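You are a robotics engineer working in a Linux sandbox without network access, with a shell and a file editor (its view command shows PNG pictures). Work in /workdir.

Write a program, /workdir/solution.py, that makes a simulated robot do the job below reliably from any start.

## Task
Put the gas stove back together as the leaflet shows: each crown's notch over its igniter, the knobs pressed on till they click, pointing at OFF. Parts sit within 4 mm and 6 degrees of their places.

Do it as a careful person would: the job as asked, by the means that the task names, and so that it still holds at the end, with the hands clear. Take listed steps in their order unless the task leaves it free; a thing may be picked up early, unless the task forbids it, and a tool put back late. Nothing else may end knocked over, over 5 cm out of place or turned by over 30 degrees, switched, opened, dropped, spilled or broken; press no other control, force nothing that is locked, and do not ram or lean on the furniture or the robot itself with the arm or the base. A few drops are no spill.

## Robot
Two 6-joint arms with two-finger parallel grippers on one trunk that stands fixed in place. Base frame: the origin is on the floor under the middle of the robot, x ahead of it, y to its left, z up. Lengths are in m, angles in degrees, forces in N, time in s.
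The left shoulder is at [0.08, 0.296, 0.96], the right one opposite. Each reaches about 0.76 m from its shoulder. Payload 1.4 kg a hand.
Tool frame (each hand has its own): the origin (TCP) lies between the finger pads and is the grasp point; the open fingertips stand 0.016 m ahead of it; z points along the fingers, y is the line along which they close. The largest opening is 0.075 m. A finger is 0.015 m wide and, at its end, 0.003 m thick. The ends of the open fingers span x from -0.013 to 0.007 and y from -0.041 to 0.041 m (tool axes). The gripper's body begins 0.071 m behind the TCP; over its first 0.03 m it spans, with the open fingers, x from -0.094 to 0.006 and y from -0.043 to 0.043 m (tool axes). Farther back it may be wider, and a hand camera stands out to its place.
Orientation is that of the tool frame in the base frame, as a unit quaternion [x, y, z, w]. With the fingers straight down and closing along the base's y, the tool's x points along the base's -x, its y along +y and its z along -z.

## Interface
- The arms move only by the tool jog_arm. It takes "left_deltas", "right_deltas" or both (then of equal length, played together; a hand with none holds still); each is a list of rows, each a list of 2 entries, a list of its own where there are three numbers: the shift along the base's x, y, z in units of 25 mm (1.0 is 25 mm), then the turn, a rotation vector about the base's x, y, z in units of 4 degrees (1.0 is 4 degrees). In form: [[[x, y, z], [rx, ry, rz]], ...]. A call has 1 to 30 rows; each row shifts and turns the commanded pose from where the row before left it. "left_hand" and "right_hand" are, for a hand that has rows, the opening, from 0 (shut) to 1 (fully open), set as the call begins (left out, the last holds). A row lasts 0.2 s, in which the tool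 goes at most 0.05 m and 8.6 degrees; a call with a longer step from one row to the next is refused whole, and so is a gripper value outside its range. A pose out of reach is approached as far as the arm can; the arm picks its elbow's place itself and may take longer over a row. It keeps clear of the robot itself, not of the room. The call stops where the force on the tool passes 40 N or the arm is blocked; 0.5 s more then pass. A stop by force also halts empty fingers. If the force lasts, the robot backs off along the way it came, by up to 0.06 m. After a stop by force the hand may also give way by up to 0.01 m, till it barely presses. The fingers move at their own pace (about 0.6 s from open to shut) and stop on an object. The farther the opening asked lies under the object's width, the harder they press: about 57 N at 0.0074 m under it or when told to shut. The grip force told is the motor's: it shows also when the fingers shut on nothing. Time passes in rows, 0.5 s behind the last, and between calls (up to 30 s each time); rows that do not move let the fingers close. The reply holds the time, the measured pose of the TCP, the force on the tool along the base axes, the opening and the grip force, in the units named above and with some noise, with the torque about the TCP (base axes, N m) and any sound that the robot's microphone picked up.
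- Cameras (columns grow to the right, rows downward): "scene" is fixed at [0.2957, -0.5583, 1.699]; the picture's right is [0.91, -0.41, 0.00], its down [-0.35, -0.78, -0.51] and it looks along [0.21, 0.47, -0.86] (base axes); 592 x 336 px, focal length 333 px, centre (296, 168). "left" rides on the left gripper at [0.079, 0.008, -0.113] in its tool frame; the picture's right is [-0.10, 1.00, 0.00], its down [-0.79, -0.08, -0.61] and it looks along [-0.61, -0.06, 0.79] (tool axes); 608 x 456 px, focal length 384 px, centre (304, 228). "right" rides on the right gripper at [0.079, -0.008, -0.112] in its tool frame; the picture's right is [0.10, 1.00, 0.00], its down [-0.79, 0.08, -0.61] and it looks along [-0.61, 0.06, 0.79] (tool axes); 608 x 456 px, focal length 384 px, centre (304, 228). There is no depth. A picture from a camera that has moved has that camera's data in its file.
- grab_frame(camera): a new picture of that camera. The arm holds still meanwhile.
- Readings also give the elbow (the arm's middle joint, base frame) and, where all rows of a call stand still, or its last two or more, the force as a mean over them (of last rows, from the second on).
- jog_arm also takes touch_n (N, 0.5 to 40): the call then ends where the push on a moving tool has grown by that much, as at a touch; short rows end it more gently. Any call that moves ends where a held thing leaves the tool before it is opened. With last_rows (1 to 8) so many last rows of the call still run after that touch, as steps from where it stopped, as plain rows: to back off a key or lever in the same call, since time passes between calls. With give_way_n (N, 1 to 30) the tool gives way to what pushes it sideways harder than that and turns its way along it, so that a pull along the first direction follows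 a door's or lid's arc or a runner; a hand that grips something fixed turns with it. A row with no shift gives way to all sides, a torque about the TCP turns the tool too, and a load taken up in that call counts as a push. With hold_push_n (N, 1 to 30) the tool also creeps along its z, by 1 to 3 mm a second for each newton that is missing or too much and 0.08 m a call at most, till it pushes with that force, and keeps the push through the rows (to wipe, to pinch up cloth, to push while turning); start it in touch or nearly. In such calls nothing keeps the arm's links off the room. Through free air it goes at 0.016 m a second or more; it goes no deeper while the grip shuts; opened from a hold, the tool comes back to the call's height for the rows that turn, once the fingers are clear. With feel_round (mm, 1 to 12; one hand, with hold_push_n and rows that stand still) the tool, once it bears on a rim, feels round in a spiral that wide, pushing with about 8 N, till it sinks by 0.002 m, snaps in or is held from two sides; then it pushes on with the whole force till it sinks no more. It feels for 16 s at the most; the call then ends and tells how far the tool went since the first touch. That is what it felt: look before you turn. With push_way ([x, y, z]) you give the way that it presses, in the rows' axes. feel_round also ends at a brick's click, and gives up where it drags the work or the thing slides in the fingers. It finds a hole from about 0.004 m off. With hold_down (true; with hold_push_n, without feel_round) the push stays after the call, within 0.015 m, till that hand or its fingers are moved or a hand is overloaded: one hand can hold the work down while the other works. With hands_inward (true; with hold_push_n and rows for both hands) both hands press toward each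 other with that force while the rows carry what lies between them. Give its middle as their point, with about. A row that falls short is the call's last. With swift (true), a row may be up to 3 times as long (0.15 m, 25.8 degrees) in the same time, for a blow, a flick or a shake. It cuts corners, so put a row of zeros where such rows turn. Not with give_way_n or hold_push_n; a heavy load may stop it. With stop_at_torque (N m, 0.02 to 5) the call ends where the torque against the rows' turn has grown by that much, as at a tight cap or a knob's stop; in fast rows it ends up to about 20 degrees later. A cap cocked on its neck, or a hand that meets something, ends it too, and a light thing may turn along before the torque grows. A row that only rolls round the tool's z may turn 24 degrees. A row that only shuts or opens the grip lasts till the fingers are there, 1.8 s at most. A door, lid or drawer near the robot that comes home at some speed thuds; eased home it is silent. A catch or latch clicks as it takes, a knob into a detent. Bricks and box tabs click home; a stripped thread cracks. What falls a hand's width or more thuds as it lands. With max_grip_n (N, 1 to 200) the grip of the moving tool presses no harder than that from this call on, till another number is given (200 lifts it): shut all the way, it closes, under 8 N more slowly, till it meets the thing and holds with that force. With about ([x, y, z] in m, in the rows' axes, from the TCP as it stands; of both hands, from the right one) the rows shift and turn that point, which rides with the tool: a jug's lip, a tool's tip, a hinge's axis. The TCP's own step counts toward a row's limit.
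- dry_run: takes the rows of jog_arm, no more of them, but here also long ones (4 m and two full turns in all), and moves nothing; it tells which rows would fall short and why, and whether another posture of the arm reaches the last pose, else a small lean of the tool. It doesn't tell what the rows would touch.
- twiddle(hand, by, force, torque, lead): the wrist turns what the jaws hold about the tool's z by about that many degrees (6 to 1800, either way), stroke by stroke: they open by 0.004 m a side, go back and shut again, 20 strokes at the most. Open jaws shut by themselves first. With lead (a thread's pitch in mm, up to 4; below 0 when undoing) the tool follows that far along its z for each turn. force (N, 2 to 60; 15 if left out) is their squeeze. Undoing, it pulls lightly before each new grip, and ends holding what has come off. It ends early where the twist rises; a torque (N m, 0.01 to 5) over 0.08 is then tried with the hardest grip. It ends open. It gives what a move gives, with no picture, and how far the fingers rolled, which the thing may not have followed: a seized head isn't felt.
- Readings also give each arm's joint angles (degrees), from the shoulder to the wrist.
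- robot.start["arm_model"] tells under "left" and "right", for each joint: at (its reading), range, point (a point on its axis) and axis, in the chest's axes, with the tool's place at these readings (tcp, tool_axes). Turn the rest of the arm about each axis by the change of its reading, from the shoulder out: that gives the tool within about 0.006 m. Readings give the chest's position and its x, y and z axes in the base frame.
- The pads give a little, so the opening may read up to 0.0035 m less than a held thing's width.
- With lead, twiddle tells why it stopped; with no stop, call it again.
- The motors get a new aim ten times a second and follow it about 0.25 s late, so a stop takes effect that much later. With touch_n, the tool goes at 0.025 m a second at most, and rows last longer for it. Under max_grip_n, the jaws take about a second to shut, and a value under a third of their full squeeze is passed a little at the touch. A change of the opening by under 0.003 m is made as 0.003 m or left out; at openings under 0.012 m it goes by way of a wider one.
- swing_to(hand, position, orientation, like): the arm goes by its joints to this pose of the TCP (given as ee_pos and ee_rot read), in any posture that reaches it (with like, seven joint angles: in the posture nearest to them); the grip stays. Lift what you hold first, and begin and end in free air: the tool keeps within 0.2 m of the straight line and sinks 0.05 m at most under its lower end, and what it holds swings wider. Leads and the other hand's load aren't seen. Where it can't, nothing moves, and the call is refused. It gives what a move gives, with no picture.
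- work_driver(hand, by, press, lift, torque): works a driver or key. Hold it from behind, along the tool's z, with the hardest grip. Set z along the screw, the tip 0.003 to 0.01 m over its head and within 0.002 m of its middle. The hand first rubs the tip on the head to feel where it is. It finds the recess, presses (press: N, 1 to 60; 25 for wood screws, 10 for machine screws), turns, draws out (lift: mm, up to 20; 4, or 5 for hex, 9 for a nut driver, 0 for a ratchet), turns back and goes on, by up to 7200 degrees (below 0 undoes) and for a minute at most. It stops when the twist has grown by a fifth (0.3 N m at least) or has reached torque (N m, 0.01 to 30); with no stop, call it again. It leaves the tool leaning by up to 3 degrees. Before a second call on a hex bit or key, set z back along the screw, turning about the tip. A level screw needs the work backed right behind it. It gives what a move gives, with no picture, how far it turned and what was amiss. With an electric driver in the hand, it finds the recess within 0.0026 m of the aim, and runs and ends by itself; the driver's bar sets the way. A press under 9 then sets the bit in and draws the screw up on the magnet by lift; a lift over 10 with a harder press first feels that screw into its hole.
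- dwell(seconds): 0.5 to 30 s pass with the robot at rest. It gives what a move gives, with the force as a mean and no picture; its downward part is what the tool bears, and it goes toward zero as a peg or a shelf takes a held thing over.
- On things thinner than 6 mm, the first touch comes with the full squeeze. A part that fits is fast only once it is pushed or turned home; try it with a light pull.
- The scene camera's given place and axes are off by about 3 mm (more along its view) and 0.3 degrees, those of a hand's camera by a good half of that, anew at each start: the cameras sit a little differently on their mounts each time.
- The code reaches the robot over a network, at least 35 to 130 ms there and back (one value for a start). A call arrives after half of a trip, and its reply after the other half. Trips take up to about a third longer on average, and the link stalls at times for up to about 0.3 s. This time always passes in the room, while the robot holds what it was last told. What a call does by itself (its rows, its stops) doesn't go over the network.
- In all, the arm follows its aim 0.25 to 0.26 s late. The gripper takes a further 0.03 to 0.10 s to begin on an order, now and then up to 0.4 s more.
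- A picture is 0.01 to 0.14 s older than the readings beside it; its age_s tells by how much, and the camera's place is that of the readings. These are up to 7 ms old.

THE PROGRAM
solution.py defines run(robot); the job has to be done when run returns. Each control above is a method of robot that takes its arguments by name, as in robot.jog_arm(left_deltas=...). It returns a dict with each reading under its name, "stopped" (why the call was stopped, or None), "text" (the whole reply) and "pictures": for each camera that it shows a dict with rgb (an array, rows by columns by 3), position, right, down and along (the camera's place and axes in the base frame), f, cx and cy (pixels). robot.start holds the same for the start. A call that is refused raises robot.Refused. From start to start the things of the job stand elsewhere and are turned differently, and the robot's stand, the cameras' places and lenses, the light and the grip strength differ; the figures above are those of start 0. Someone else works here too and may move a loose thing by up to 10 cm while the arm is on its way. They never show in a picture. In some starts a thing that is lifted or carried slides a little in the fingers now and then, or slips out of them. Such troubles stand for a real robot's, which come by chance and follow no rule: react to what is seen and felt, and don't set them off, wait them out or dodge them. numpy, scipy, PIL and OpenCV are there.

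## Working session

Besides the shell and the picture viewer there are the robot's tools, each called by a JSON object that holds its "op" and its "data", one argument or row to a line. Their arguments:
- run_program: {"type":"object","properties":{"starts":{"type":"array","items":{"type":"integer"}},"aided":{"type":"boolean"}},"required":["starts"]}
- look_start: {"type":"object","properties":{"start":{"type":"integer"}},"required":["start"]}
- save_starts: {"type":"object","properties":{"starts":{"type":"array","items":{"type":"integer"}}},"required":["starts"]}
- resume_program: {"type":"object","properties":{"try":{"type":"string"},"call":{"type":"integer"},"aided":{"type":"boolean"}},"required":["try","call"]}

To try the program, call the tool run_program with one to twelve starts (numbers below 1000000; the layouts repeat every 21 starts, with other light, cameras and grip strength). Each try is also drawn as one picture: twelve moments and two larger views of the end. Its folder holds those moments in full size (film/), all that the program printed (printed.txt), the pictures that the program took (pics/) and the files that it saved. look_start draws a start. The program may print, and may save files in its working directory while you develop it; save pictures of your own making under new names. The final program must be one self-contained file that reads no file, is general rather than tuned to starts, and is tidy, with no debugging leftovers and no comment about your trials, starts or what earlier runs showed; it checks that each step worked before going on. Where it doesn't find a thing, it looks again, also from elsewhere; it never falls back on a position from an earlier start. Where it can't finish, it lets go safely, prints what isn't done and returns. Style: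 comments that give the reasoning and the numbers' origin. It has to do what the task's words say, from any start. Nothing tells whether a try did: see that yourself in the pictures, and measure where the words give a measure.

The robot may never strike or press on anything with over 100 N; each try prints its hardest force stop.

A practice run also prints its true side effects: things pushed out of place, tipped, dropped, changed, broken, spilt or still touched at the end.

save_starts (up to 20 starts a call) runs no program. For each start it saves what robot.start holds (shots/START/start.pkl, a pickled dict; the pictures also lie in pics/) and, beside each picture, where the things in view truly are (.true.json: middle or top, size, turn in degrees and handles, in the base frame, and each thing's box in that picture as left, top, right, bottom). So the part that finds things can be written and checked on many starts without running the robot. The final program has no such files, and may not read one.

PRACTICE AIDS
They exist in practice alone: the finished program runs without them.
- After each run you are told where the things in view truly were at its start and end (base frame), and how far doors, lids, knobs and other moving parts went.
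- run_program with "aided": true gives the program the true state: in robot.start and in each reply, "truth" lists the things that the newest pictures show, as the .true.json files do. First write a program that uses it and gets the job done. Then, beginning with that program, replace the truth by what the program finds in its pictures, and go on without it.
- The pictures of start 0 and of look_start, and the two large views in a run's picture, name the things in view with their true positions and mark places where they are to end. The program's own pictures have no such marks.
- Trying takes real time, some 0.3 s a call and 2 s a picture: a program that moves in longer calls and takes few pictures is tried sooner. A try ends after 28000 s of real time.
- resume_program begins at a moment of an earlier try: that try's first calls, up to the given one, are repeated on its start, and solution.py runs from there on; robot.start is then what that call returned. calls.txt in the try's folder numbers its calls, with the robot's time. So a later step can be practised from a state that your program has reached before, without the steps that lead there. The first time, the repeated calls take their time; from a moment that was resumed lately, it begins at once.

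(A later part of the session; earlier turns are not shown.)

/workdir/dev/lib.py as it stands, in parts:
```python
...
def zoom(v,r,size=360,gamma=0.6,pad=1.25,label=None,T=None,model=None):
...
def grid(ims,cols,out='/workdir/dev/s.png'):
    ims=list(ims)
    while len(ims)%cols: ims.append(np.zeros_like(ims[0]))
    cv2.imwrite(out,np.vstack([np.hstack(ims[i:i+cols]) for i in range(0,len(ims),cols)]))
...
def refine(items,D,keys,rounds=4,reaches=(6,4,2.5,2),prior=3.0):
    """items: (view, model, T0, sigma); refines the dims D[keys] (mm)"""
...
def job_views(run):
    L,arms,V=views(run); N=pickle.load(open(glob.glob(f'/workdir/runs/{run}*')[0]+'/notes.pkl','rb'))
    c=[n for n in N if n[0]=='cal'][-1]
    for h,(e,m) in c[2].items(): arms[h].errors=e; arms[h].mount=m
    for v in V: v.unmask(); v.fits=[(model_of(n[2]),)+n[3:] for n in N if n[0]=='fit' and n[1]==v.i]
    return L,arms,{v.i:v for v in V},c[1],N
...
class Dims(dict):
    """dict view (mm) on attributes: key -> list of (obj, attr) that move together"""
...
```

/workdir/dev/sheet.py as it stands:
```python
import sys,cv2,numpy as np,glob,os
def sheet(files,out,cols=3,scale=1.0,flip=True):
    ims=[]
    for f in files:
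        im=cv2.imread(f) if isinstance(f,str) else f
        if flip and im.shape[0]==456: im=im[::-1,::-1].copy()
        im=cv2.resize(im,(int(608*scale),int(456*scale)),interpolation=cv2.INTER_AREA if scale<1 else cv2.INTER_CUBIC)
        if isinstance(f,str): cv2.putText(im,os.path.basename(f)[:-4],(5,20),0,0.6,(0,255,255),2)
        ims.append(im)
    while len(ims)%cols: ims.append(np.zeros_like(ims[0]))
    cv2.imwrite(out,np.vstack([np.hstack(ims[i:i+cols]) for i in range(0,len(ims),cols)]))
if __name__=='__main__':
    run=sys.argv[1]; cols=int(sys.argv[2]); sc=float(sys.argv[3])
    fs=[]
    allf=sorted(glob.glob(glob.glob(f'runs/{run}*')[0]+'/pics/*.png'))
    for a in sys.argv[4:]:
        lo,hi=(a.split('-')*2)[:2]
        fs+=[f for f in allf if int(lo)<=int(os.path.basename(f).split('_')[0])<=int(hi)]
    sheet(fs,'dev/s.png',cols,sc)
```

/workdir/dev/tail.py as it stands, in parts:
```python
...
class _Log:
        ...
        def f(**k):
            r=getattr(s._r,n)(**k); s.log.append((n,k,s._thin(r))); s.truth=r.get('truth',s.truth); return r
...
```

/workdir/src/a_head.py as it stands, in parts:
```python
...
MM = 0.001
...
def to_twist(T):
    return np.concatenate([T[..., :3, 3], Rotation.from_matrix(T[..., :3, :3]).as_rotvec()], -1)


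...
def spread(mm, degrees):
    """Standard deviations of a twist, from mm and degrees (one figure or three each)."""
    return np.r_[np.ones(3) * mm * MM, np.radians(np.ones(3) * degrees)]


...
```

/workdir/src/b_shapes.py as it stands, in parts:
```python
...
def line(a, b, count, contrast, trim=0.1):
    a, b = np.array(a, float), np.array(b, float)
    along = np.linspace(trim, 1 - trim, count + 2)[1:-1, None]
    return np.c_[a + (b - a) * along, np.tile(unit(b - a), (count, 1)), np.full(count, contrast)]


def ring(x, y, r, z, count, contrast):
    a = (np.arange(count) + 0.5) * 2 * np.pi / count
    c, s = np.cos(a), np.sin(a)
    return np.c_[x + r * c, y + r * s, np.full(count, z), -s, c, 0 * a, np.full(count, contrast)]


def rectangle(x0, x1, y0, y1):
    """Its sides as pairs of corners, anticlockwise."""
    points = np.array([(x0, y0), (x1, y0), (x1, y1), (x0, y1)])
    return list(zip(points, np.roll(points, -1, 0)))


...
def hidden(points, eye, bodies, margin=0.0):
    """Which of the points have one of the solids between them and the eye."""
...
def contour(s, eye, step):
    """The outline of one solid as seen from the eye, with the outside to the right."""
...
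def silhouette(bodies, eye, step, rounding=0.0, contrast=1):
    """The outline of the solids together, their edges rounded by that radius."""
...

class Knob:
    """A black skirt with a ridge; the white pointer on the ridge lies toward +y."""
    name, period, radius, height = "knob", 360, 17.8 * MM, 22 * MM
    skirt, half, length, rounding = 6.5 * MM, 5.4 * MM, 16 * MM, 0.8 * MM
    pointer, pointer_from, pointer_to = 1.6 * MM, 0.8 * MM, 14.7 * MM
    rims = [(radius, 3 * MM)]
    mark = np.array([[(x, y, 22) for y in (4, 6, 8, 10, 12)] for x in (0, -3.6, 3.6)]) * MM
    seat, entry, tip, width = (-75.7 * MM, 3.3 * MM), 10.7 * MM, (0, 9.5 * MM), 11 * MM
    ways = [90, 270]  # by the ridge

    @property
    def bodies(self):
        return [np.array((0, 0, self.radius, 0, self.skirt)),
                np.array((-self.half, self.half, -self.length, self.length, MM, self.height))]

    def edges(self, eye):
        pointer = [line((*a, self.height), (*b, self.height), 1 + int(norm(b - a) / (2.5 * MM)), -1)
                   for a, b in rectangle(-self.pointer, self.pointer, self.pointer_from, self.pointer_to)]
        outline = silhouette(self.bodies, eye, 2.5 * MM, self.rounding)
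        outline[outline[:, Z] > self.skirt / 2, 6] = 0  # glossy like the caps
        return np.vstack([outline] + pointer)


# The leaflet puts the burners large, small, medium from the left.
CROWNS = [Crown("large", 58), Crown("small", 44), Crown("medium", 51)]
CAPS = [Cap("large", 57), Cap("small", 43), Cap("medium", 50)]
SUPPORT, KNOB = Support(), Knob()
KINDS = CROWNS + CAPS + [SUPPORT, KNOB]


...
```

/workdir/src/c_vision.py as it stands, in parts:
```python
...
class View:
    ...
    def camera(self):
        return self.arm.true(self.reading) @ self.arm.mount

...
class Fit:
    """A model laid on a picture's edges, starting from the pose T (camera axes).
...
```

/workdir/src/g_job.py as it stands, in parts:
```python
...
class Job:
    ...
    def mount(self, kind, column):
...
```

```bash
cd /workdir; cat dev/lib.py; echo ------; cat dev/build.py dev/tail.py dev/trace.py; echo -----; cat dev/x3.py; echo ----; cat dev/u14.py
```

```text
import glob,pickle,json,sys,os,time
_src=''.join(open(f).read() for f in sorted(glob.glob('/workdir/src/[a-y]_*.py')))
exec(compile(_src,'all.py','exec'))
np.set_printoptions(linewidth=200,suppress=True)
sys.path.insert(0,'/workdir/dev')
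from sheet import sheet
class Fake:
    def __init__(s,start): s.start=start
def load(run):
    run=glob.glob(f'/workdir/runs/{run}*')[0]
    L=pickle.load(open(run+'/log.pkl','rb'))
    files=sorted(glob.glob(run+'/pics/*.png'),key=lambda f:int(os.path.basename(f).split('_')[0])); it=iter([f for f in files if not os.path.basename(f).startswith('000_')])
    for i,(n,a,r) in enumerate(L):
        for c,p in (r.get('pictures') or {}).items():
            if 'rgb' not in p: p['file']=next(it,None) if i else f'{run}/pics/000_{c}.png'
    return L
def pic(p):
    if 'rgb' in p: return p
    return dict(p,rgb=cv2.imread(p['file'])[:,:,::-1])
def views(run):
    L=load(run); st=dict(L[0][2]); st['pictures']={c:pic(p) for c,p in st['pictures'].items()}
    rb=Fake(st); arms={h:Arm(rb,h) for h in('left','right')}; out=[]
    for i,(n,a,r) in enumerate(L):
        if 'left_ee_pos' in r:
            for A in arms.values(): A.note(r)
        if n=='grab_frame' and a['camera']!='scene':
            h=a['camera']; v=View(pic(r['pictures'][h]),arms[h]); v.i=i; v.truth=r.get('truth'); out.append(v)
    return L,arms,out
def draw(v,fits,mask=False,gamma=1):
    im=(255*(v.rgb[:,:,::-1]/255)**gamma).astype(np.uint8).copy()
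    if mask: im[v.mask>0]=im[v.mask>0]//2+np.uint8([60,0,0])
    for r in fits:
        if r is None or not r.seen: continue
        for p,g in zip(v.project(apply(r.T,r.points)),r.good): cv2.circle(im,tuple((p*16).round().astype(int).tolist()),12,(0,255,0) if g else (0,0,255),-1,cv2.LINE_AA,4)
    return im
def zoom(v,r,size=360,gamma=0.6,pad=1.25,label=None,T=None,model=None):
    if T is None and not r.seen: return np.zeros((size,size,3),np.uint8)
    if T is None: T,P,good=r.T,r.points,r.good
    else: P=model.edges(inv(T)[:3,3])[:,:3]; good=np.ones(len(P),bool)
    uv=v.project(apply(T,P)); c=(uv.min(0)+uv.max(0))/2; w=np.ptp(uv,axis=0).max()*pad+6; k=size/w
    M=np.array([[-k,0,size/2+k*c[0]],[0,-k,size/2+k*c[1]]])
    im=cv2.warpAffine((255*(v.rgb[:,:,::-1]/255)**gamma).astype(np.uint8),M,(size,size),flags=cv2.INTER_CUBIC)
    for p,g in zip(uv@M[:,:2].T+M[:,2],good): cv2.circle(im,tuple((p*16).round().astype(int).tolist()),18,(0,255,0) if g else (0,0,255),-1,cv2.LINE_AA,4)
    if label: cv2.putText(im,label,(4,16),0,0.5,(0,255,255),1)
    return im
def grid(ims,cols,out='/workdir/dev/s.png'):
    ims=list(ims)
    while len(ims)%cols: ims.append(np.zeros_like(ims[0]))
    cv2.imwrite(out,np.vstack([np.hstack(ims[i:i+cols]) for i in range(0,len(ims),cols)]))
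def true_stove(truth):
    t=[t for t in truth if t['name']=='gas stove'][0]
    return level(*t['centre'][:2],0.796,t['yaw'])@shift(y=-0.0125)
def all_truth(s):
    th=[]
    for c in ['scene','left','right']:
        for t in json.load(open(f'/workdir/shots/{s%21}/pics/000_{c}.true.json'))['things']:
            if not any(t['centre']==u['centre'] for u in th): th.append(t)
    return th
def kind_of(name):
    if 'support' in name: return SUPPORT
    if 'knob' in name: return KNOB
    for k in KINDS:
        if k.name==name.replace(' burner',''): return k
def true_part(t): return level(*t['centre'][:2],t['foot_top_z'][0],t['yaw'])
def track(L,A):
    """(index, commanded pose, read pose) for each jog of this arm"""
    A.note(L[0][2]); C=A.reading.copy(); out=[]
    for i,(n,a,r) in enumerate(L):
        if n=='jog_arm' and A.name+'_deltas' in a:
            for d,w in a[A.name+'_deltas']:
                C=pose(Rotation.from_rotvec(np.array(w)*4,degrees=True)*Rotation.from_matrix(C[:3,:3]),C[:3,3]+np.array(d)*0.025)
            A.note(r); out.append((i,C,A.reading))
    return out
def refine(items,D,keys,rounds=4,reaches=(6,4,2.5,2),prior=3.0):
    """items: (view, model, T0, sigma); refines the dims D[keys] (mm)"""
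    D0=dict(D)
    for it in range(rounds):
        H=np.eye(len(keys))/prior**2; g=np.array([D0[k]-D[k] for k in keys])/prior**2; F=[]
        for v,m,T0,sig in items:
            f=Fit(v,m,T0,sig,reaches); F.append(f)
            if f.share<0.45: continue
            def res(T):
                E=m.edges(inv(T)[:3,3]); uv,n=v.trace(T,E)
                d=norm(f.points[:,None]-E[None,:,:3],axis=2)*1000+3*(1-np.abs(f.normals@n.T)); j=d.argmin(1)
                return ((f.targets-uv[j])*n[j]).sum(1)*np.sign((f.normals*n[j]).sum(1))
            r=res(f.T); Jp=np.array([(r-res(f.T@from_twist(e*h)))/h for e,h in zip(np.eye(6),[2e-5]*3+[2e-4]*3)]).T; Jd=[]
            for k in keys:
                D[k]+=0.02; Jd.append((r-res(f.T))/0.02); D[k]-=0.02
            Jd=np.array(Jd).T; w=f.weight*(np.abs(Jd).max(1)<8)*(np.abs(Jp[:,:3]).max(1)<8000)*(np.abs(Jp[:,3:]).max(1)<800)
            W=np.diag(sig**-2.); A=Jp.T@(Jp*w[:,None])+W; B=Jp.T@(Jd*w[:,None]); gp=Jp.T@(w*r)+W@to_twist(inv(f.T)@T0)
            H+=Jd.T@(Jd*w[:,None])-B.T@np.linalg.solve(A,B); g+=Jd.T@(w*r)-B.T@np.linalg.solve(A,gp)
        d=np.linalg.solve(H,g)
        for k,x in zip(keys,d): D[k]+=float(np.clip(x,-1.5,1.5))
    print({k:round(D[k],2) for k in keys},'sd',np.sqrt(np.diag(inv(H))).round(2),'share',np.round(np.percentile([f.share for f in F],[0,10,50,90]),2))
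    return F
def survey(run,s):
    L,arms,V=views(run); N=pickle.load(open(glob.glob(f'/workdir/runs/{run}*')[0]+'/notes.pkl','rb'))
    _,S,E,M=[n for n in N if n[0]=='cal'][-1]
    for A,e,m in zip(arms.values(),E,M): A.errors=e; A.mount=m
    W=S@inv(true_stove(all_truth(s))); TR=[(kind_of(t['name']),W@true_part(t)) for t in all_truth(s) if kind_of(t['name'])]
    idx=[n[1] for n in N if n[0]=='survey']; V=[v for v in V if v.i in idx]
    for v in V: v.unmask()
    return arms,S,TR,V
def model_of(n): return STOVE if n=='stove' else [k for k in KINDS if k.name==n][0]
def job_views(run):
    L,arms,V=views(run); N=pickle.load(open(glob.glob(f'/workdir/runs/{run}*')[0]+'/notes.pkl','rb'))
    c=[n for n in N if n[0]=='cal'][-1]
    for h,(e,m) in c[2].items(): arms[h].errors=e; arms[h].mount=m
    for v in V: v.unmask(); v.fits=[(model_of(n[2]),)+n[3:] for n in N if n[0]=='fit' and n[1]==v.i]
    return L,arms,{v.i:v for v in V},c[1],N
def overlay(v,fits=None,scale=1,crop=None,gamma=0.7,r=14):
    im=(255*(v.rgb[:,:,::-1]/255)**gamma).astype(np.uint8); x0,y0,x1,y1=crop or (0,0,608,456)
    im=cv2.resize(im[y0:y1,x0:x1],None,fx=scale,fy=scale,interpolation=cv2.INTER_CUBIC if scale>1 else cv2.INTER_AREA)
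    for m,T0,T,sh in (v.fits if fits is None else fits):
        P=apply(T,m.edges(inv(T)[:3,3])[:,:3]); P=P[P[:,2]>.01]; uv=v.project(P); uv=uv[v.clear(uv)]
        for p in (uv-[x0,y0]+.5)*scale-.5: cv2.circle(im,tuple((p*16).round().astype(int).tolist()),r,(255,0,0) if m is STOVE else (0,0,255),-1,cv2.LINE_AA,4)
    cv2.putText(im,str(v.i),(4,16),0,0.55,(0,255,0),2)
    return im
def scatter(sets,size=300,title=''):
    im=np.full((size,size,3),255,np.uint8); P=np.vstack([p for p in sets if len(p)]); lo,hi=P.min(0),P.max(0); hi=hi+1e-9
    f=lambda p:(int(20+(p[0]-lo[0])/(hi[0]-lo[0])*(size-30)),int(size-20-(p[1]-lo[1])/(hi[1]-lo[1])*(size-40)))
    cv2.line(im,f((lo[0],0)),f((hi[0],0)),(200,200,200)); cv2.line(im,f((0,lo[1])),f((0,hi[1])),(200,200,200))
    for p,c in zip(sets,[(200,120,0),(0,0,220),(0,150,0),(0,0,0),(200,0,200)]):
        for x in p: cv2.circle(im,f(x),2,c,-1)
    cv2.putText(im,'%s x %.2f..%.2f y %.2f..%.2f'%(title,lo[0],hi[0],lo[1],hi[1]),(2,12),0,.38,(0,0,0)); return im
def jac(A,q):
    T=A.forward(q); D=A.forward(q+np.eye(6)*0.01)
    return np.c_[(D[:,:3,3]-T[:3,3]),Rotation.from_matrix(D[:,:3,:3]@T[:3,:3].T).as_rotvec()].T/np.radians(0.01)
class Dims(dict):
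    """dict view (mm) on attributes: key -> list of (obj, attr) that move together"""
    def __init__(s,m): s.m=m; dict.__init__(s,{k:getattr(*v[0])*1000 for k,v in m.items()})
    def __setitem__(s,k,x):
        d=(x-s[k])/1000; dict.__setitem__(s,k,x)
        for o,a in s.m[k]: setattr(o,a,getattr(o,a)+d)
------
import sys,glob
src=''.join(open(f).read() for f in sorted(glob.glob('/workdir/src/[a-y]_*.py')))
mode=sys.argv[1] if len(sys.argv)>1 else 'dev'
if mode=='final': out=src.rstrip()+'\n'
else: out=src+''.join(open(f).read() for f in sys.argv[2:])+open('/workdir/dev/tail.py').read()
compile(out,'s','exec'); open('/workdir/solution.py','w').write(out); print(len(out.splitlines()),'lines')


# ---- dev harness
import pickle as _pk, traceback as _tb
class _Log:
    def __init__(s,r): s._r=r; s.start=r.start; s.Refused=r.Refused; s.log=[('start',{},s._thin(r.start))]; s.notes=[]; s.truth=r.start.get('truth')
    def _thin(s,r):
        r=dict(r)
        if r.get('pictures'): r['pictures']={c:{k:v for k,v in p.items() if k!='rgb'} for c,p in r['pictures'].items()}
        return r
    def __getattr__(s,n):
        def f(**k):
            r=getattr(s._r,n)(**k); s.log.append((n,k,s._thin(r))); s.truth=r.get('truth',s.truth); return r
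        return f
_run=run
def run(robot):
    global LOG
    LOG=_Log(robot)
    try: _run(LOG)
    except Exception: print(_tb.format_exc())
    finally:
        _pk.dump(LOG.log,open('log.pkl','wb')); _pk.dump(LOG.notes,open('notes.pkl','wb'))

# ---- dev trace
_TXT=[]
def say(*a):
    _TXT.append('[%d] '%(len(LOG.log)-1)+' '.join(str(x) for x in a))
def _f(T): return '(%.1f %.1f %.1f | %.1f %.1f %.1f)'%(*(T[:3,3]*1000),*np.degrees(to_twist(T)[3:]))
def _wrap(cls,name,after=None,before=None):
    f=getattr(cls,name)
    def g(*a,**k):
        b=before(*a,**k) if before else None
        r=f(*a,**k)
        if after: after(r,b,*a,**k)
        return r
    setattr(cls,name,g)
def _state(job):
    LOG.notes.append(('cal',job.stove,{A.name:(A.errors.copy(),A.mount) for A in job.arms},len(LOG.log)-1))
_wrap(Job,'find_stove',lambda r,b,job:(_state(job),say('stove',_f(job.stove),[(p.kind.name[:9],round(p.merit,2)) for p in job.loose],len(job.loose))))
_wrap(Job,'mount',None,lambda job,kind,column:say('== mount',kind.name,column))
def _pick_b(job,arm,part,grip): say('pick',arm.name,'lean %.0f'%np.degrees(np.arccos(-grip[2,2])),_f(part.T),'clarity %.2f'%part.clarity,'q',arm.joints(part.T@grip).round())
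_wrap(Job,'pick',lambda r,b,job,arm,part,grip:say('picked',None if r is None else _f(grip@r),'gap',arm.gap),_pick_b)
_LASTFIT=[]
_wrap(Fit,'__init__',lambda r,b,f,view,model,T,*a,**k:(_LASTFIT.append(f),_LASTFIT.__delitem__(slice(0,-12))))
_wrap(Arm,'look',lambda v,b,arm:setattr(v,'i',len(LOG.log)-1))
def _refit(r,T0,job,view,part,*a,**k):
    sh=max(f.share for f in _LASTFIT[-2:]); say('  refit',r,'%.2f'%sh,_f(inv(T0)@part.T),'in tool',_f(inv(view.arm.pose)@part.T@inv(inv(view.arm.pose)@T0))[:0]); LOG.notes.append(('fit',view.i,part.kind.name,inv(view.camera)@T0,inv(view.camera)@part.T,sh))
_wrap(Job,'refit',_refit,lambda job,view,part,*a,**k:part.T)
def _sin(r,b,job,view,load=None):
    f=max(_LASTFIT[-2:],key=lambda f:f.share); P=job.stove if load is None else level(*load.T[:3,3],yaw_of(job.stove))
    say('  stove %.2f %d'%(f.share,f.seen),None if r is None else _f(inv(P)@r@inv(job.stove)@P)); LOG.notes.append(('fit',view.i,'stove',inv(view.camera)@job.stove,f.T,f.share))
_wrap(Job,'stove_in',_sin)
def _low(r,b,arm,T,**k):
    P=shift(*T[:3,3]); say('  lower %.1f'%(r*1000),'calls',len(LOG.log)-1-b,_f(inv(P)@arm.pose@inv(T)@P),'F',arm.force)
_wrap(Arm,'lower',_low,lambda *a,**k:len(LOG.log)-1)
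def _play(r,b,arm,*a,**k):
    if not r: say('  !! play',arm.reply['stopped'],[k for k in arm.reply if 'reach' in k])
    if 'sound' in arm.reply['text']: say('  sound',[l for l in arm.reply['text'].split('\n') if 'sound' in l])
_wrap(Arm,'play',_play)
_run0=run
def run(robot):
    try: _run0(robot)
    finally: open('trace.txt','w').write('\n'.join(_TXT)+'\n')
-----
def jac(A,q):
    T=A.forward(q); D=A.forward(q+np.eye(6)*0.01)
    return np.c_[(D[:,:3,3]-T[:3,3]),Rotation.from_matrix(D[:,:3,:3]@T[:3,:3].T).as_rotvec()].T/np.radians(0.01)
def insert(self, arm, part, held, goal):
    kind, on_stove = part.kind, inv(self.stove) @ goal
    self.travel(arm, shift(z=kind.entry + 15 * MM) @ goal @ inv(held), load=part, held=held)
    for stop in (kind.entry + 3 * MM, -2 * MM):
        view, held = self.sight_load(arm, part, held)
        stove = self.stove_in(view, part)
        goal = (self.stove if stove is None else stove) @ on_stove
        arm.lower(shift(z=stop) @ goal @ inv(held),give=14*MM)
    def rep(): say('   at',_f(inv(goal)@arm.pose@held),'F',arm.force,arm.reply[arm.name+'_ft_torque'],arm.reply['stopped'],[(k,v) for k,v in arm.reply.items() if not k.startswith(('left','right','chest')) and k not in('t','text','pictures','truth','stopped')])
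    rep(); _,held=self.sight_load(arm, part, held)
    col=round(on_stove[0,3]/0.135)
    if col==-1:
        q=arm.joints(arm.reading); dq=np.degrees(jac(arm,q).T@[0,0,-1,0,0,0]/[80,80,80,10,10,10]); say('dq',dq.round(2)); F=0
        for k in range(16):
            ok=arm.play(arm.forward(q+dq*np.linspace(F,F+2,4)[:,None]),rest=3); F+=2; rep()
            if not ok or arm.force[2]>30: break
        arm.look()
        arm.play(arm.forward(q+dq*np.linspace(F,0,12)[:,None]),rest=3); rep()
    elif col==1:
        for f in (10,20,30):
            arm.play([arm.reading], rest=25, hold_push_n=f, push_way=[0, 0, -1]); rep(); arm.play([arm.reading],rest=3); rep()
    else:
        arm.play([arm.reading], rest=10, hold_push_n=28, feel_round=4, push_way=[0, 0, -1]); rep(); arm.play([arm.reading],rest=3); rep()
    self.sight_load(arm, part, held)
    self.let_go(arm, kind)
Job.insert=insert
def run(robot):
    job = Job(robot); job.find_stove()
    for column in (0, 2, 1): job.mount(KNOB, column)
    for arm in job.arms: job.park(arm)
----
exec(open('/workdir/dev/lib.py').read())
items=[]
for run in ('010_start4','010_start17','011_start18'):
    L,arms,V,S,N=job_views(run)
    for v in V.values():
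        for m,T0,T,sh in v.fits:
            if m is not STOVE and sh>0.5: items.append((v,m,T,spread(2,.7),v.gap<m.width+0.002))
for cls,ks,keys in ((Cap,CAPS,['height','rounding','stub']),(Crown,CROWNS,['under','stub','bore','notch','notch_depth'])):
    it=[i[:4] for i in items if isinstance(i[1],cls) and i[4]]; print(len(it))
    D=Dims({k:[(cls,k)] for k in keys}); refine(it,D,keys,prior=1.5)
    it=[i[:4] for i in items if isinstance(i[1],cls) and not i[4]]
    print('table',np.round([Fit(*i).share for i in it],2))
it=[i[:4] for i in items if i[1] is SUPPORT]; keys=['outer','inner','frame','bar','under','reach']
refine(it,Dims({k:[(Support,k)] for k in keys}),keys,prior=1.5)
```

View /workdir/dev/s.png

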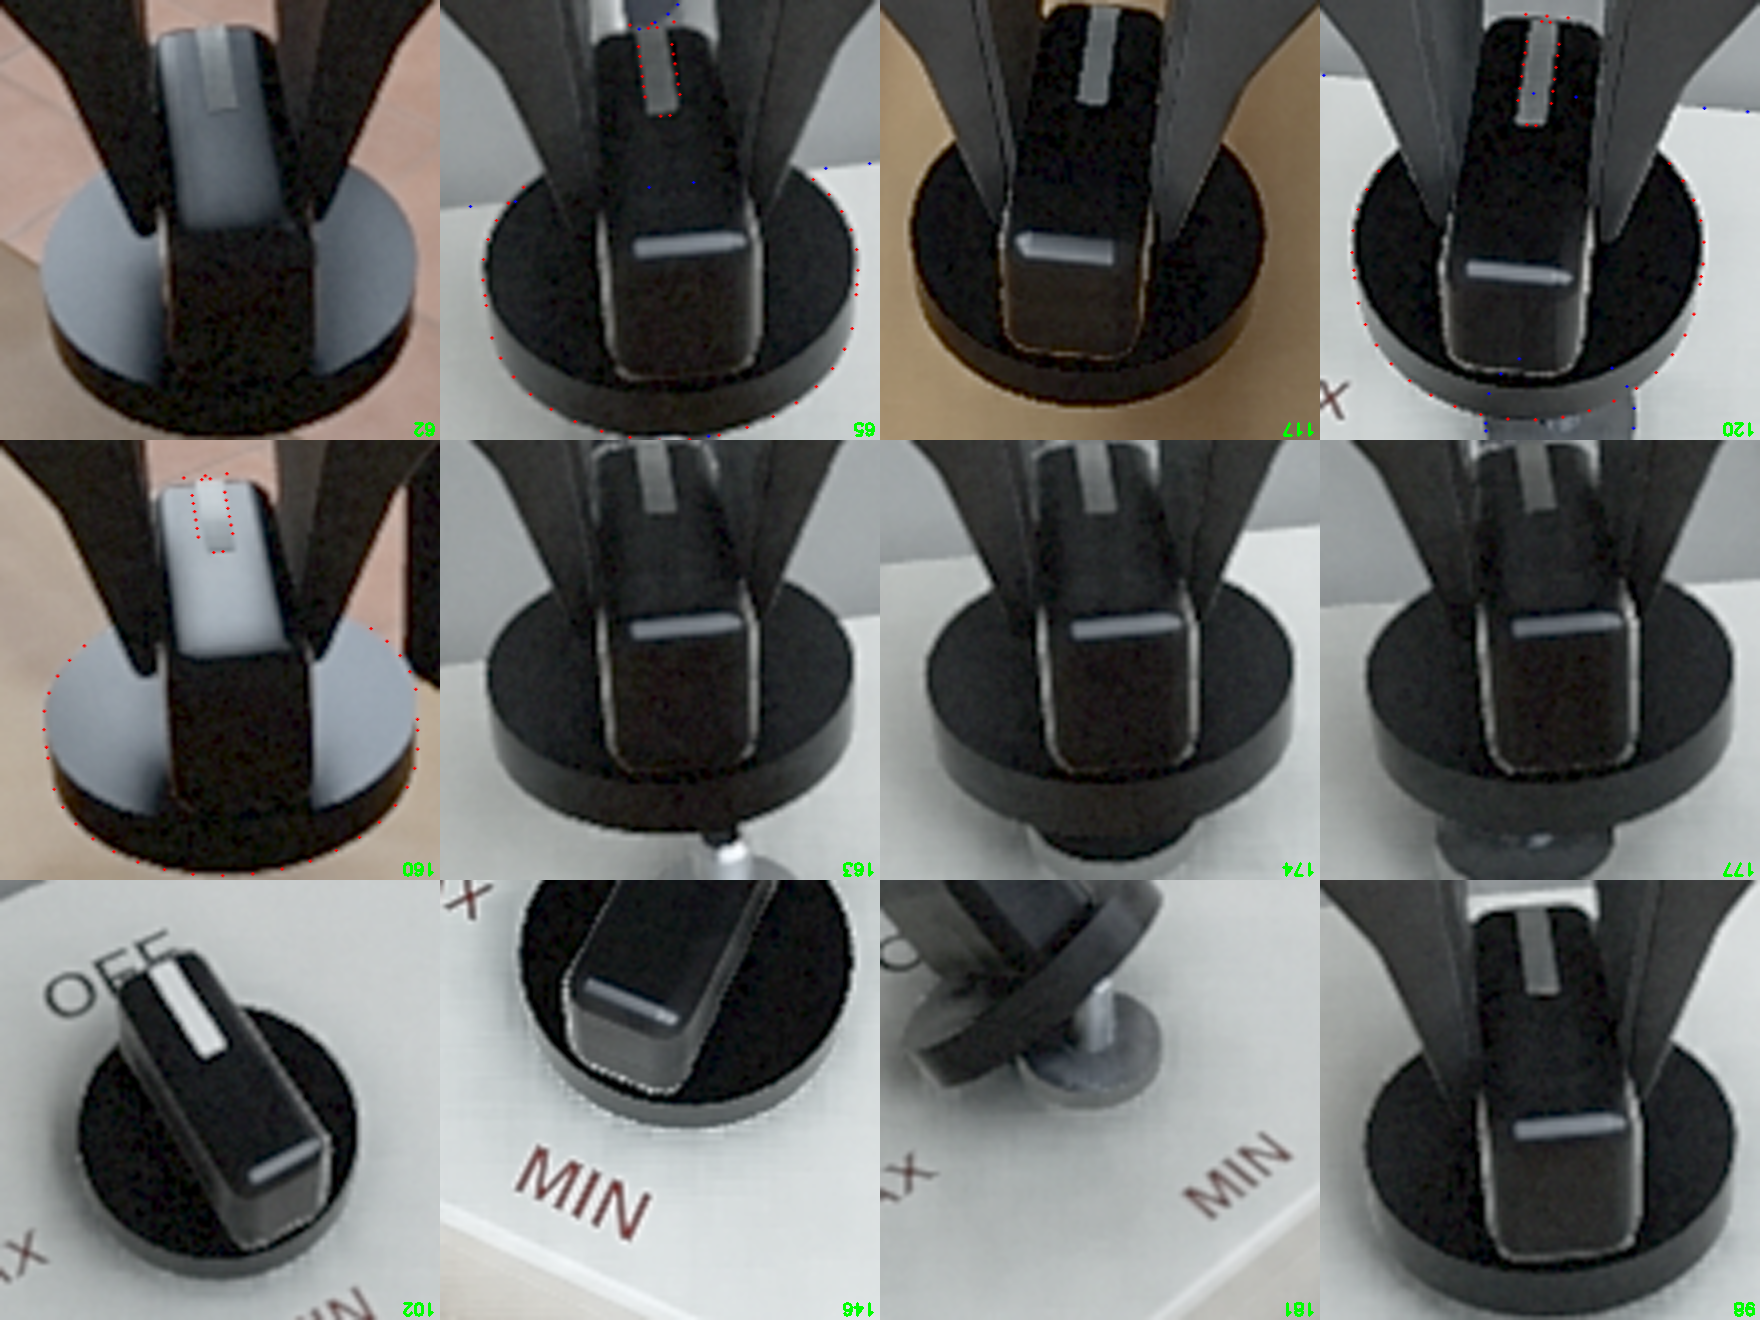

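```bash
cd /workdir; python3 - <<'E'
import re
s=open('src/b_shapes.py').read()
a=s.index('class Knob:'); b=s.index('# The leaflet puts')
new='''class Knob:
    """A black skirt with a ridge; the white pointer on the ridge lies toward +y."""
    name, period, radius, height = "knob", 360, 18 * MM, 22 * MM
    skirt, half, length, rounding = 6 * MM, 6.5 * MM, 16 * MM, 2 * MM
    pointer, pointer_from, pointer_to, pointer_z = 1.5 * MM, 1 * MM, 15 * MM, 22.3 * MM
    rims = [(radius, 3 * MM)]
    mark = np.array([[(x, y, 22) for y in (4, 6, 8, 10, 12)] for x in (0, -3.6, 3.6)]) * MM
    seat, entry, tip, width = (-75.7 * MM, 3.3 * MM), 10.7 * MM, (0, 9.5 * MM), 13 * MM
    ways = [90, 270]  # by the ridge

    @property
    def bodies(self):
        return [np.array((0, 0, self.radius, 0, self.skirt)),
                np.array((-self.half, self.half, -self.length, self.length, self.skirt, self.height))]

    def edges(self, eye):
        skirt, ridge = self.bodies
        pointer = [line((*a, self.pointer_z), (*b, self.pointer_z), 1 + int(norm(b - a) / (2.5 * MM)), -1)
                   for a, b in rectangle(-self.pointer, self.pointer, self.pointer_from, self.pointer_to)]
        lower, upper = contour(skirt, eye, 2.5 * MM), silhouette([ridge], eye, 2.5 * MM, self.rounding)
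        rim = ring(0, 0, self.radius, self.skirt, 32, 0)
        rim = rim[((eye[:2] - rim[:, :2]) * rim[:, :2]).sum(1) > 0.3 * self.radius * norm(eye[:2])]
        outline = np.vstack([lower[~hidden(lower[:, :3], eye, [ridge], MM)], rim,
                             upper[~hidden(2 * upper[:, :3] - eye, eye, [skirt], MM)]])
        outline[outline[:, Z] > self.skirt / 2, 6] = 0  # glossy like the caps
        return np.vstack([outline] + pointer)


'''
open('src/b_shapes.py','w').write(s[:a]+new+s[b:])
E
cat > dev/u15.py <<'E'
exec(open('/workdir/dev/lib.py').read())
items=[]
for run in ('010_start4','010_start17','011_start18','012_start18'):
    L,arms,V,S,N=job_views(run)
    for v in V.values():
        for m,T0,T,sh in v.fits:
            if m is KNOB and sh>0.45: items.append((v,m,T,spread(2,2),v.gap<m.width+0.002))
print(len(items), sum(i[4] for i in items))
keys=['radius','skirt','half','length','rounding','height','pointer','pointer_from','pointer_to','pointer_z']
keys.remove('radius')
D=Dims({k:[(Knob,k)] for k in keys}); F=refine([i[:4] for i in items],D,keys,prior=1.5,rounds=5)
print([round(f.share,2) for f in F])
grid([zoom(i[0],f,330,label=str(i[0].i)) for i,f in list(zip(items,F))[:15]],5)
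E
python3 dev/u15.py
```

```text
25 15
{'skirt': 5.89, 'half': 6.15, 'length': 16.36, 'rounding': 1.8, 'height': 21.83, 'pointer': 1.41, 'pointer_from': 0.63, 'pointer_to': 14.26, 'pointer_z': 22.38} sd [0.07 0.09 0.57 1.12 0.46 0.03 0.36 0.44 0.31] share [0.15 0.54 0.93 0.96]
[np.float64(0.15), np.float64(0.16), np.float64(0.94), np.float64(0.39), np.float64(0.94), np.float64(0.92), np.float64(0.93), np.float64(1.0), np.float64(0.85), np.float64(0.85), np.float64(0.9), np.float64(0.89), np.float64(0.91), np.float64(0.95), np.float64(0.97), np.float64(0.94), np.float64(0.94), np.float64(0.94), np.float64(0.95), np.float64(0.93), np.float64(0.77), np.float64(0.96), np.float64(0.93), np.float64(0.88), np.float64(0.94)]
```

View /workdir/dev/s.png

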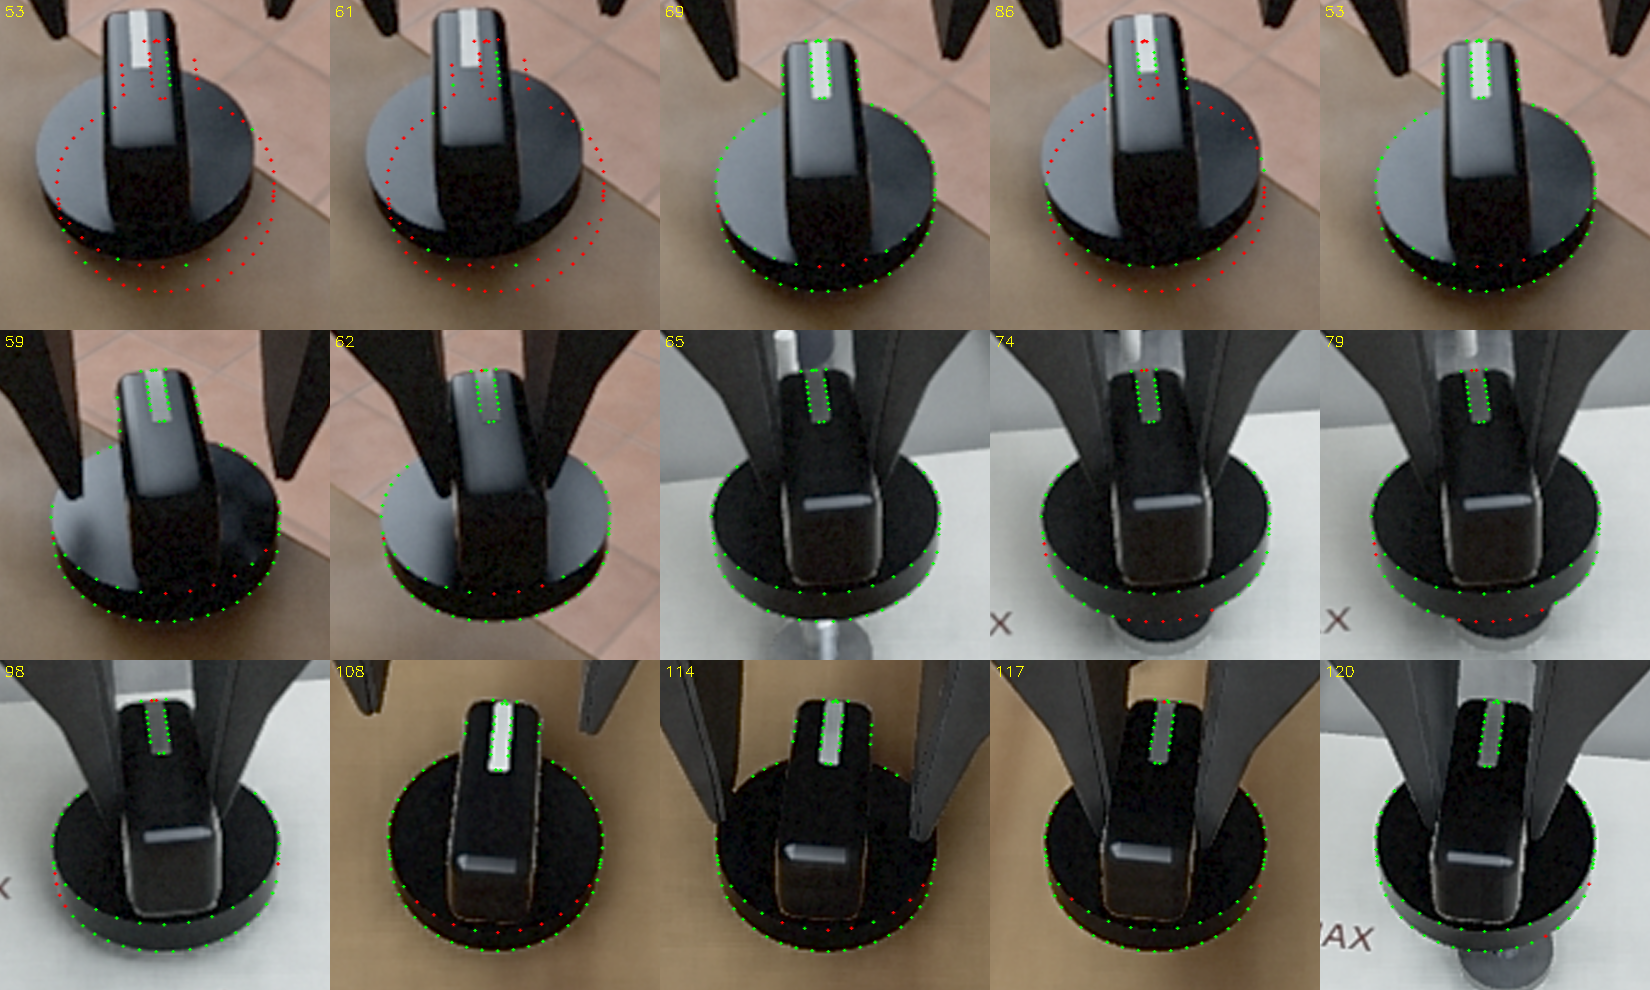

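```bash
cd /workdir; python3 - <<'E'
s=open('src/b_shapes.py').read()
s=s.replace("skirt, half, length, rounding = 6 * MM, 6.5 * MM, 16 * MM, 2 * MM","skirt, half, length, rounding = 6 * MM, 6.2 * MM, 16.3 * MM, 1.8 * MM")
s=s.replace("= 1.5 * MM, 1 * MM, 15 * MM, 22.3 * MM","= 1.45 * MM, 0.6 * MM, 14.3 * MM, 22.4 * MM")
open('src/b_shapes.py','w').write(s)
E
cat > dev/u16.py <<'E'
exec(open('/workdir/dev/lib.py').read())
def _f(T): return '(%.1f %.1f %.1f | %.1f %.1f %.1f)'%(*(T[:3,3]*1000),*np.degrees(to_twist(T)[3:]))
L,arms,V,S,N=job_views('012_start18')
ref=None
for v in V.values():
    for m,T0,T,sh in v.fits:
        if m is KNOB and sh>0.45:
            held=v.gap<m.width+0.002
            if not held: f=Fit(v,m,T,spread(3,(0.5,0.5,3)),(6,4,2.5,2)); ref=v.arm.mount@f.T; print(v.i,'table',round(f.share,2),_f(v.camera@f.T)); continue
            f=Fit(v,m,inv(v.arm.mount)@ref,spread((1.5,.7,1.5),(1.5,3,1.5)),(6,4,2.5,2),T,axes=ref)
            H=v.arm.mount@f.T
            c=inv(f.info+np.diag(spread(50,30)**-2)); sd=np.sqrt(np.diag(c))
            print(v.i,round(f.share,2),_f(inv(ref)@H),'sd',(sd[:3]*1000).round(2),np.degrees(sd[3:]).round(2), 'in stove',_f(inv(S)@v.camera@f.T))
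E
python3 dev/u16.py; cat runs/012_start18/trace.txt | cut -c1-220 | head -90
```

```text
53 table 0.94 (277.8 -166.1 749.5 | -0.2 0.6 135.9)
59 table 0.92 (279.2 -166.0 749.4 | -0.0 0.6 136.4)
62 0.91 (2.4 0.5 -0.0 | 1.0 -0.7 -1.2) sd [0.11 0.58 0.48] [1.07 0.72 1.84] in stove (122.9 -281.0 -23.9 | -0.7 -2.0 -131.5)
65 0.99 (2.4 0.9 -0.5 | 1.0 -0.6 -1.2) sd [0.11 0.5  0.44] [0.86 0.65 1.61] in stove (-133.7 -72.7 29.3 | -0.7 1.2 -0.7)
74 0.85 (2.4 0.8 -0.4 | 0.8 -0.6 -1.2) sd [0.12 0.53 0.44] [0.83 0.64 1.61] in stove (-136.0 -73.6 16.8 | -0.8 -0.6 0.0)
79 0.85 (2.4 0.8 -0.4 | 0.9 -0.6 -1.2) sd [0.12 0.54 0.45] [0.85 0.64 1.6 ] in stove (-135.6 -73.8 15.3 | -0.9 -0.3 -0.1)
98 0.91 (2.4 1.2 -0.3 | 2.0 -0.7 -1.2) sd [0.12 0.52 0.44] [0.84 0.65 1.6 ] in stove (-135.7 -74.7 3.0 | -0.4 -0.1 0.2)
108 table 0.89 (349.5 99.0 746.6 | 0.3 -0.1 -3.4)
114 table 0.91 (350.7 98.0 746.2 | 0.4 -0.1 -3.7)
117 0.96 (-1.2 1.4 1.1 | 0.7 0.7 -0.0) sd [0.11 0.42 0.49] [1.04 0.87 2.12] in stove (-139.2 -223.7 -25.5 | -0.3 1.1 89.6)
120 0.96 (-1.2 1.9 -1.2 | 2.8 0.6 -0.1) sd [0.12 0.39 0.51] [1.02 0.85 2.03] in stove (131.9 -74.3 29.6 | 1.2 1.0 1.6)
127 0.96 (-1.2 1.8 -1.2 | 2.7 0.6 -0.1) sd [0.12 0.4  0.52] [1.02 0.85 2.01] in stove (136.4 -74.5 16.9 | 0.6 0.3 0.9)
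135 0.93 (-1.2 1.7 -1.1 | 2.7 0.6 -0.1) sd [0.13 0.4  0.52] [1.02 0.86 2.02] in stove (135.1 -75.6 5.3 | -1.0 0.2 1.2)
142 0.93 (-1.1 1.8 -1.1 | 2.6 0.4 -0.0) sd [0.13 0.4  0.53] [1.02 0.85 2.  ] in stove (134.7 -75.5 -1.9 | -0.5 0.3 1.4)
151 table 0.96 (323.8 191.4 741.1 | 0.3 0.1 147.4)
157 table 0.93 (323.9 190.7 740.6 | 0.2 0.2 147.3)
160 0.78 (1.1 0.5 -0.2 | 0.0 -0.7 -0.4) sd [0.11 0.68 0.47] [0.96 0.76 1.88] in stove (-231.3 -256.1 -27.0 | -0.9 -0.9 -119.7)
163 0.94 (1.1 1.3 -1.0 | 0.3 -0.2 -0.5) sd [0.11 0.56 0.41] [0.78 0.58 1.51] in stove (-2.6 -71.1 30.9 | -0.3 1.1 -1.0)
169 0.93 (1.0 1.1 -0.8 | 0.1 -0.1 -0.5) sd [0.12 0.6  0.41] [0.77 0.58 1.5 ] in stove (1.7 -72.2 17.7 | 0.1 -0.7 -0.9)
174 0.88 (1.0 1.1 -0.8 | 0.2 -0.1 -0.5) sd [0.12 0.6  0.41] [0.76 0.59 1.51] in stove (-0.2 -72.5 16.7 | -0.1 -0.4 -0.7)
177 0.93 (1.0 1.0 -0.7 | -0.0 -0.1 -0.6) sd [0.12 0.66 0.46] [0.82 0.6  1.51] in stove (2.4 -70.2 15.0 | 4.4 -3.0 -2.1)
[46] stove (564.2 -54.7 801.0 | -0.0 -0.0 -93.3) [('small cap', np.float64(0.83)), ('medium ca', np.float64(0.82)), ('pan suppo', np.float64(0.7)), ('large cap', np.float64(0.79)), ('knob', np.float64(0.79)), ('knob', np
[46] == mount knob 0
[49] pick left lean 20 (277.4 -162.1 744.0 | 0.0 0.0 138.3) clarity 2.90 q [-63.  62.  58.  53.  19.  67.]
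[53]   refit True 0.79 (-2.9 1.4 6.5 | 0.1 0.1 -2.5) in tool 
[58]   lower -0.1 calls 5 (-1.1 -1.0 -0.1 | 0.1 0.2 -0.2) F [ 1.7 -1.9  1.3]
[59]   refit True 0.76 (-0.8 -1.0 -0.4 | 0.2 -0.0 -0.5) in tool 
[61] picked (-0.0 -2.6 -0.3 | 0.1 0.1 -0.3) gap 0.0121
[62]   refit True 0.75 (1.6 1.1 0.2 | 1.4 -0.8 -0.0) in tool 
[65]   refit True 0.87 (-1.6 1.4 -0.3 | 0.2 1.2 -0.0) in tool 
[65]   stove 0.81 232 (-1.1 0.5 -0.2 | -0.0 0.1 0.1)
[73]   lower -0.2 calls 8 (-0.1 -0.1 1.3 | -0.2 0.3 -0.0) F [-1.7  0.1 -0.6]
[74]   refit True 0.81 (-0.2 0.4 -0.1 | 0.5 0.0 -0.1) in tool 
[74]   stove 0.81 205 (-0.3 0.3 -0.4 | -0.1 0.2 0.1)
[78]   lower 12.9 calls 4 (-0.0 0.8 15.3 | 0.1 -0.2 0.0) F [-6.4  3.9 -0.5]
[78]    at (-0.9 0.0 13.3 | 0.2 0.1 0.0) F [-6.4  3.9 -0.5] [0.0, -0.09, 0.0] None []
[79]   refit True 0.74 (0.6 0.3 0.2 | 0.4 -0.6 0.2) in tool 
[79] dq [ 0.    0.32  0.19  0.09 -0.02  0.  ]
[80]    at (-0.3 -0.8 10.0 | 0.1 -0.6 0.3) F [-1.3  1.1  0.8] [-0.04, -0.04, -0.01] None []
[81]    at (0.5 -1.3 4.2 | -0.4 -0.6 0.3) F [-0.4 -0.4  1.3] [-0.01, 0.07, -0.04] None []
[82]    at (0.3 -1.4 1.9 | -0.4 -0.5 0.4) F [-1.7 -0.5  2.1] [-0.03, -0.03, -0.02] None []
[83]    at (-0.0 -1.3 1.4 | -0.5 -0.4 0.3) F [-0.7 -0.1  3.9] [-0.05, -0.11, 0.0] None []
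[84]    at (-0.4 -1.5 1.2 | -0.4 -0.4 0.4) F [ 0.8 -0.4  6.9] [-0.02, -0.08, 0.01] None []
[85]    at (-0.8 -1.6 0.8 | -0.5 -0.4 0.3) F [-0.4  0.3  8.5] [0.01, -0.19, 0.0] None []
[86]    at (-0.9 -1.7 0.6 | -0.5 -0.4 0.3) F [-0.7 -0.2  9.1] [-0.02, -0.19, -0.01] None []
[87]    at (-0.7 -1.5 0.1 | -0.5 -0.2 0.2) F [ 1.2 -0.9 12. ] [-0.05, -0.16, 0.01] None []
[88]    at (-0.6 -1.8 -0.2 | -0.6 -0.1 0.2) F [-1.3  0.3 13.2] [-0.03, -0.23, 0.0] None []
[89]    at (-1.2 -2.2 -0.4 | -0.8 -0.1 0.2) F [-0.2  0.1 15.1] [0.03, -0.21, 0.04] None []
[90]    at (-0.9 -2.5 -1.4 | -0.7 0.0 0.1) F [ 0.3  0.4 16.7] [-0.14, -0.5, 0.07] None [('heard', 'snap')]
[91]    at (-1.2 -2.6 -1.7 | -0.6 0.1 0.1) F [ 0.   0.4 18.9] [-0.08, -0.52, 0.02] None []
[92]    at (-1.2 -3.0 -1.9 | -0.7 0.2 0.2) F [-1.8 -0.2 21.1] [-0.2, -0.69, 0.02] None []
[93]    at (-1.8 -4.0 -2.7 | -0.8 0.3 0.3) F [-2.6 -0.7 22.6] [-0.14, -0.78, 0.02] None []
[94]    at (-2.4 -5.2 -3.6 | -1.1 0.6 0.2) F [-3.3  0.4 23.9] [-0.15, -0.84, 0.05] None []
[95]    at (-2.7 -5.7 -4.3 | -1.0 0.7 0.2) F [-1.1 -1.7 26.1] [-0.12, -0.62, 0.03] None []
[97]    at (-0.1 -0.7 1.0 | -0.1 -0.2 0.3) F [-2.7  0.3 -4.3] [0.01, -0.46, 0.02] None []
[98]   refit True 0.85 (-0.3 -0.0 0.3 | 0.4 0.3 -0.0) in tool 
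[102] == mount knob 2
[104] pick right lean 10 (345.8 96.8 744.0 | 0.0 0.0 -4.4) clarity 2.33 q [ 55.  60.  61.  50.  -5. -30.]
[108]   refit True 0.90 (3.6 1.0 4.3 | 0.2 -0.1 -0.5) in tool 
[113]   lower -0.5 calls 5 (0.1 0.1 -0.5 | 0.1 -0.0 -0.1) F [ 5.7  8.  -1.5]
[114]   refit True 0.78 (1.3 -0.9 -0.7 | 0.1 0.0 -0.2) in tool 
[116] picked (-0.0 -1.0 -0.2 | 0.0 0.0 -0.1) gap 0.0122
[117]   refit True 0.80 (0.7 2.5 1.3 | 1.8 -0.6 0.0) in tool 
[120]   refit True 0.94 (-0.7 -1.0 -1.7 | 0.3 0.8 -0.1) in tool 
[120]   stove 0.80 230 (0.8 0.4 0.0 | 0.0 -0.1 -0.0)
[126]   lower -0.2 calls 6 (-0.8 -1.2 1.1 | -0.2 0.3 -0.3) F [-9.6 -2.7 -0.3]
[127]   refit True 0.90 (-0.7 0.6 -0.2 | 1.5 0.4 0.1) in tool 
[127]   stove 0.77 186 (0.7 0.4 -0.6 | 0.0 -0.1 0.1)
[134]   lower 4.2 calls 7 (-0.4 0.9 5.7 | 0.3 0.2 0.0) F [-2.6 -1.5  0.1]
[134]    at (-1.0 -0.6 3.7 | -0.2 0.3 0.0) F [-2.6 -1.5  0.1] [0.05, 0.02, -0.01] None []
[135]   refit True 0.87 (0.6 -0.5 -0.3 | 0.3 -0.6 0.1) in tool 
[136]    at (-0.7 -0.7 1.0 | 0.3 -0.3 0.1) F [ 2.5  0.9 11.4] [-0.09, 0.0, -0.04] None []
[137]    at (-0.7 -0.8 1.0 | 0.3 -0.3 0.1) F [ 2.7  0.9 12.1] [-0.06, 0.03, -0.02] None []
[138]    at (-0.7 -1.5 -1.1 | 0.7 -0.0 0.2) F [-4.2 -0.8 21.1] [-0.15, 0.17, -0.08] None [('heard', 'snap')]
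[139]    at (-0.8 -1.5 -1.1 | 0.7 -0.0 0.2) F [-3.4 -1.1 20.9] [-0.13, 0.18, -0.06] None []
[140]    at (-0.4 -1.4 -3.7 | 0.5 -0.1 0.2) F [-5.6 -1.1 30.3] [-0.16, 0.04, -0.05] None []
[141]    at (-0.4 -1.4 -3.7 | 0.5 -0.1 0.2) F [-5.5 -1.8 29.9] [-0.17, 0.06, -0.07] None []
[142]   refit True 0.81 (-0.5 0.3 0.1 | 0.6 0.5 -0.0) in tool 
[146] == mount knob 1
[149] pick left lean 25 (324.4 191.8 744.0 | 0.0 0.0 148.3) clarity 2.73 q [-16.  25. 126.  36.  24. 107.]
[151]   refit True 0.78 (0.3 -1.2 -1.3 | 0.1 -0.0 -0.6) in tool 
[156]   lower -0.6 calls 5 (0.5 -0.7 -0.6 | -0.2 -0.1 -0.2) F [ 0.8  0.1 -0.4]
[157]   refit True 0.76 (-0.3 -0.1 -0.5 | -0.0 0.1 -0.0) in tool 
[159] picked (-0.0 -0.5 0.1 | -0.1 -0.1 0.1) gap 0.0121
[160]   refit True 0.74 (1.7 1.0 -0.6 | 0.3 -1.2 0.1) in tool 
[163]   refit True 0.89 (-1.8 1.5 -0.4 | -0.1 1.5 0.1) in tool 
[163]   stove 0.79 291 (1.3 1.1 2.2 | 0.1 -0.2 0.1)
[168]   lower -0.3 calls 5 (0.1 -0.2 -0.3 | -0.1 0.0 0.0) F [ 1.7 -1.5  0.3]
[169]   refit True 0.87 (-0.1 0.3 0.0 | 0.4 -0.0 0.0) in tool 
[169]   stove 0.79 277 (0.3 1.6 2.4 | 0.1 -0.2 0.2)
[173]   lower 13.1 calls 4 (-0.1 0.7 14.4 | 0.2 -0.1 -0.0) F [-3.1  2.5 -0.5]
[173]    at (-0.7 -0.1 12.4 | 0.1 0.2 -0.0) F [-3.1  2.5 -0.5] [0.03, -0.01, 0.02] None []
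[174]   refit True 0.81 (0.0 -0.1 -0.3 | 0.0 -0.1 -0.0) in tool 
[175]    at (1.4 2.1 9.9 | 4.7 -2.4 -1.3) F [-3.8  1.7  9.6] [0.08, -0.1, 0.05] None [('the left tool went since the first touch', [-0.0003, -0.0001, 0.0001])]
[176]    at (1.4 2.2 10.0 | 4.7 -2.4 -1.3) F [-2.3  0.2 10. ] [0.11, -0.04, 0.06] None []
[177]   refit True 0.87 (0.5 0.1 0.1 | -0.0 -0.3 -0.2) in tool 
```

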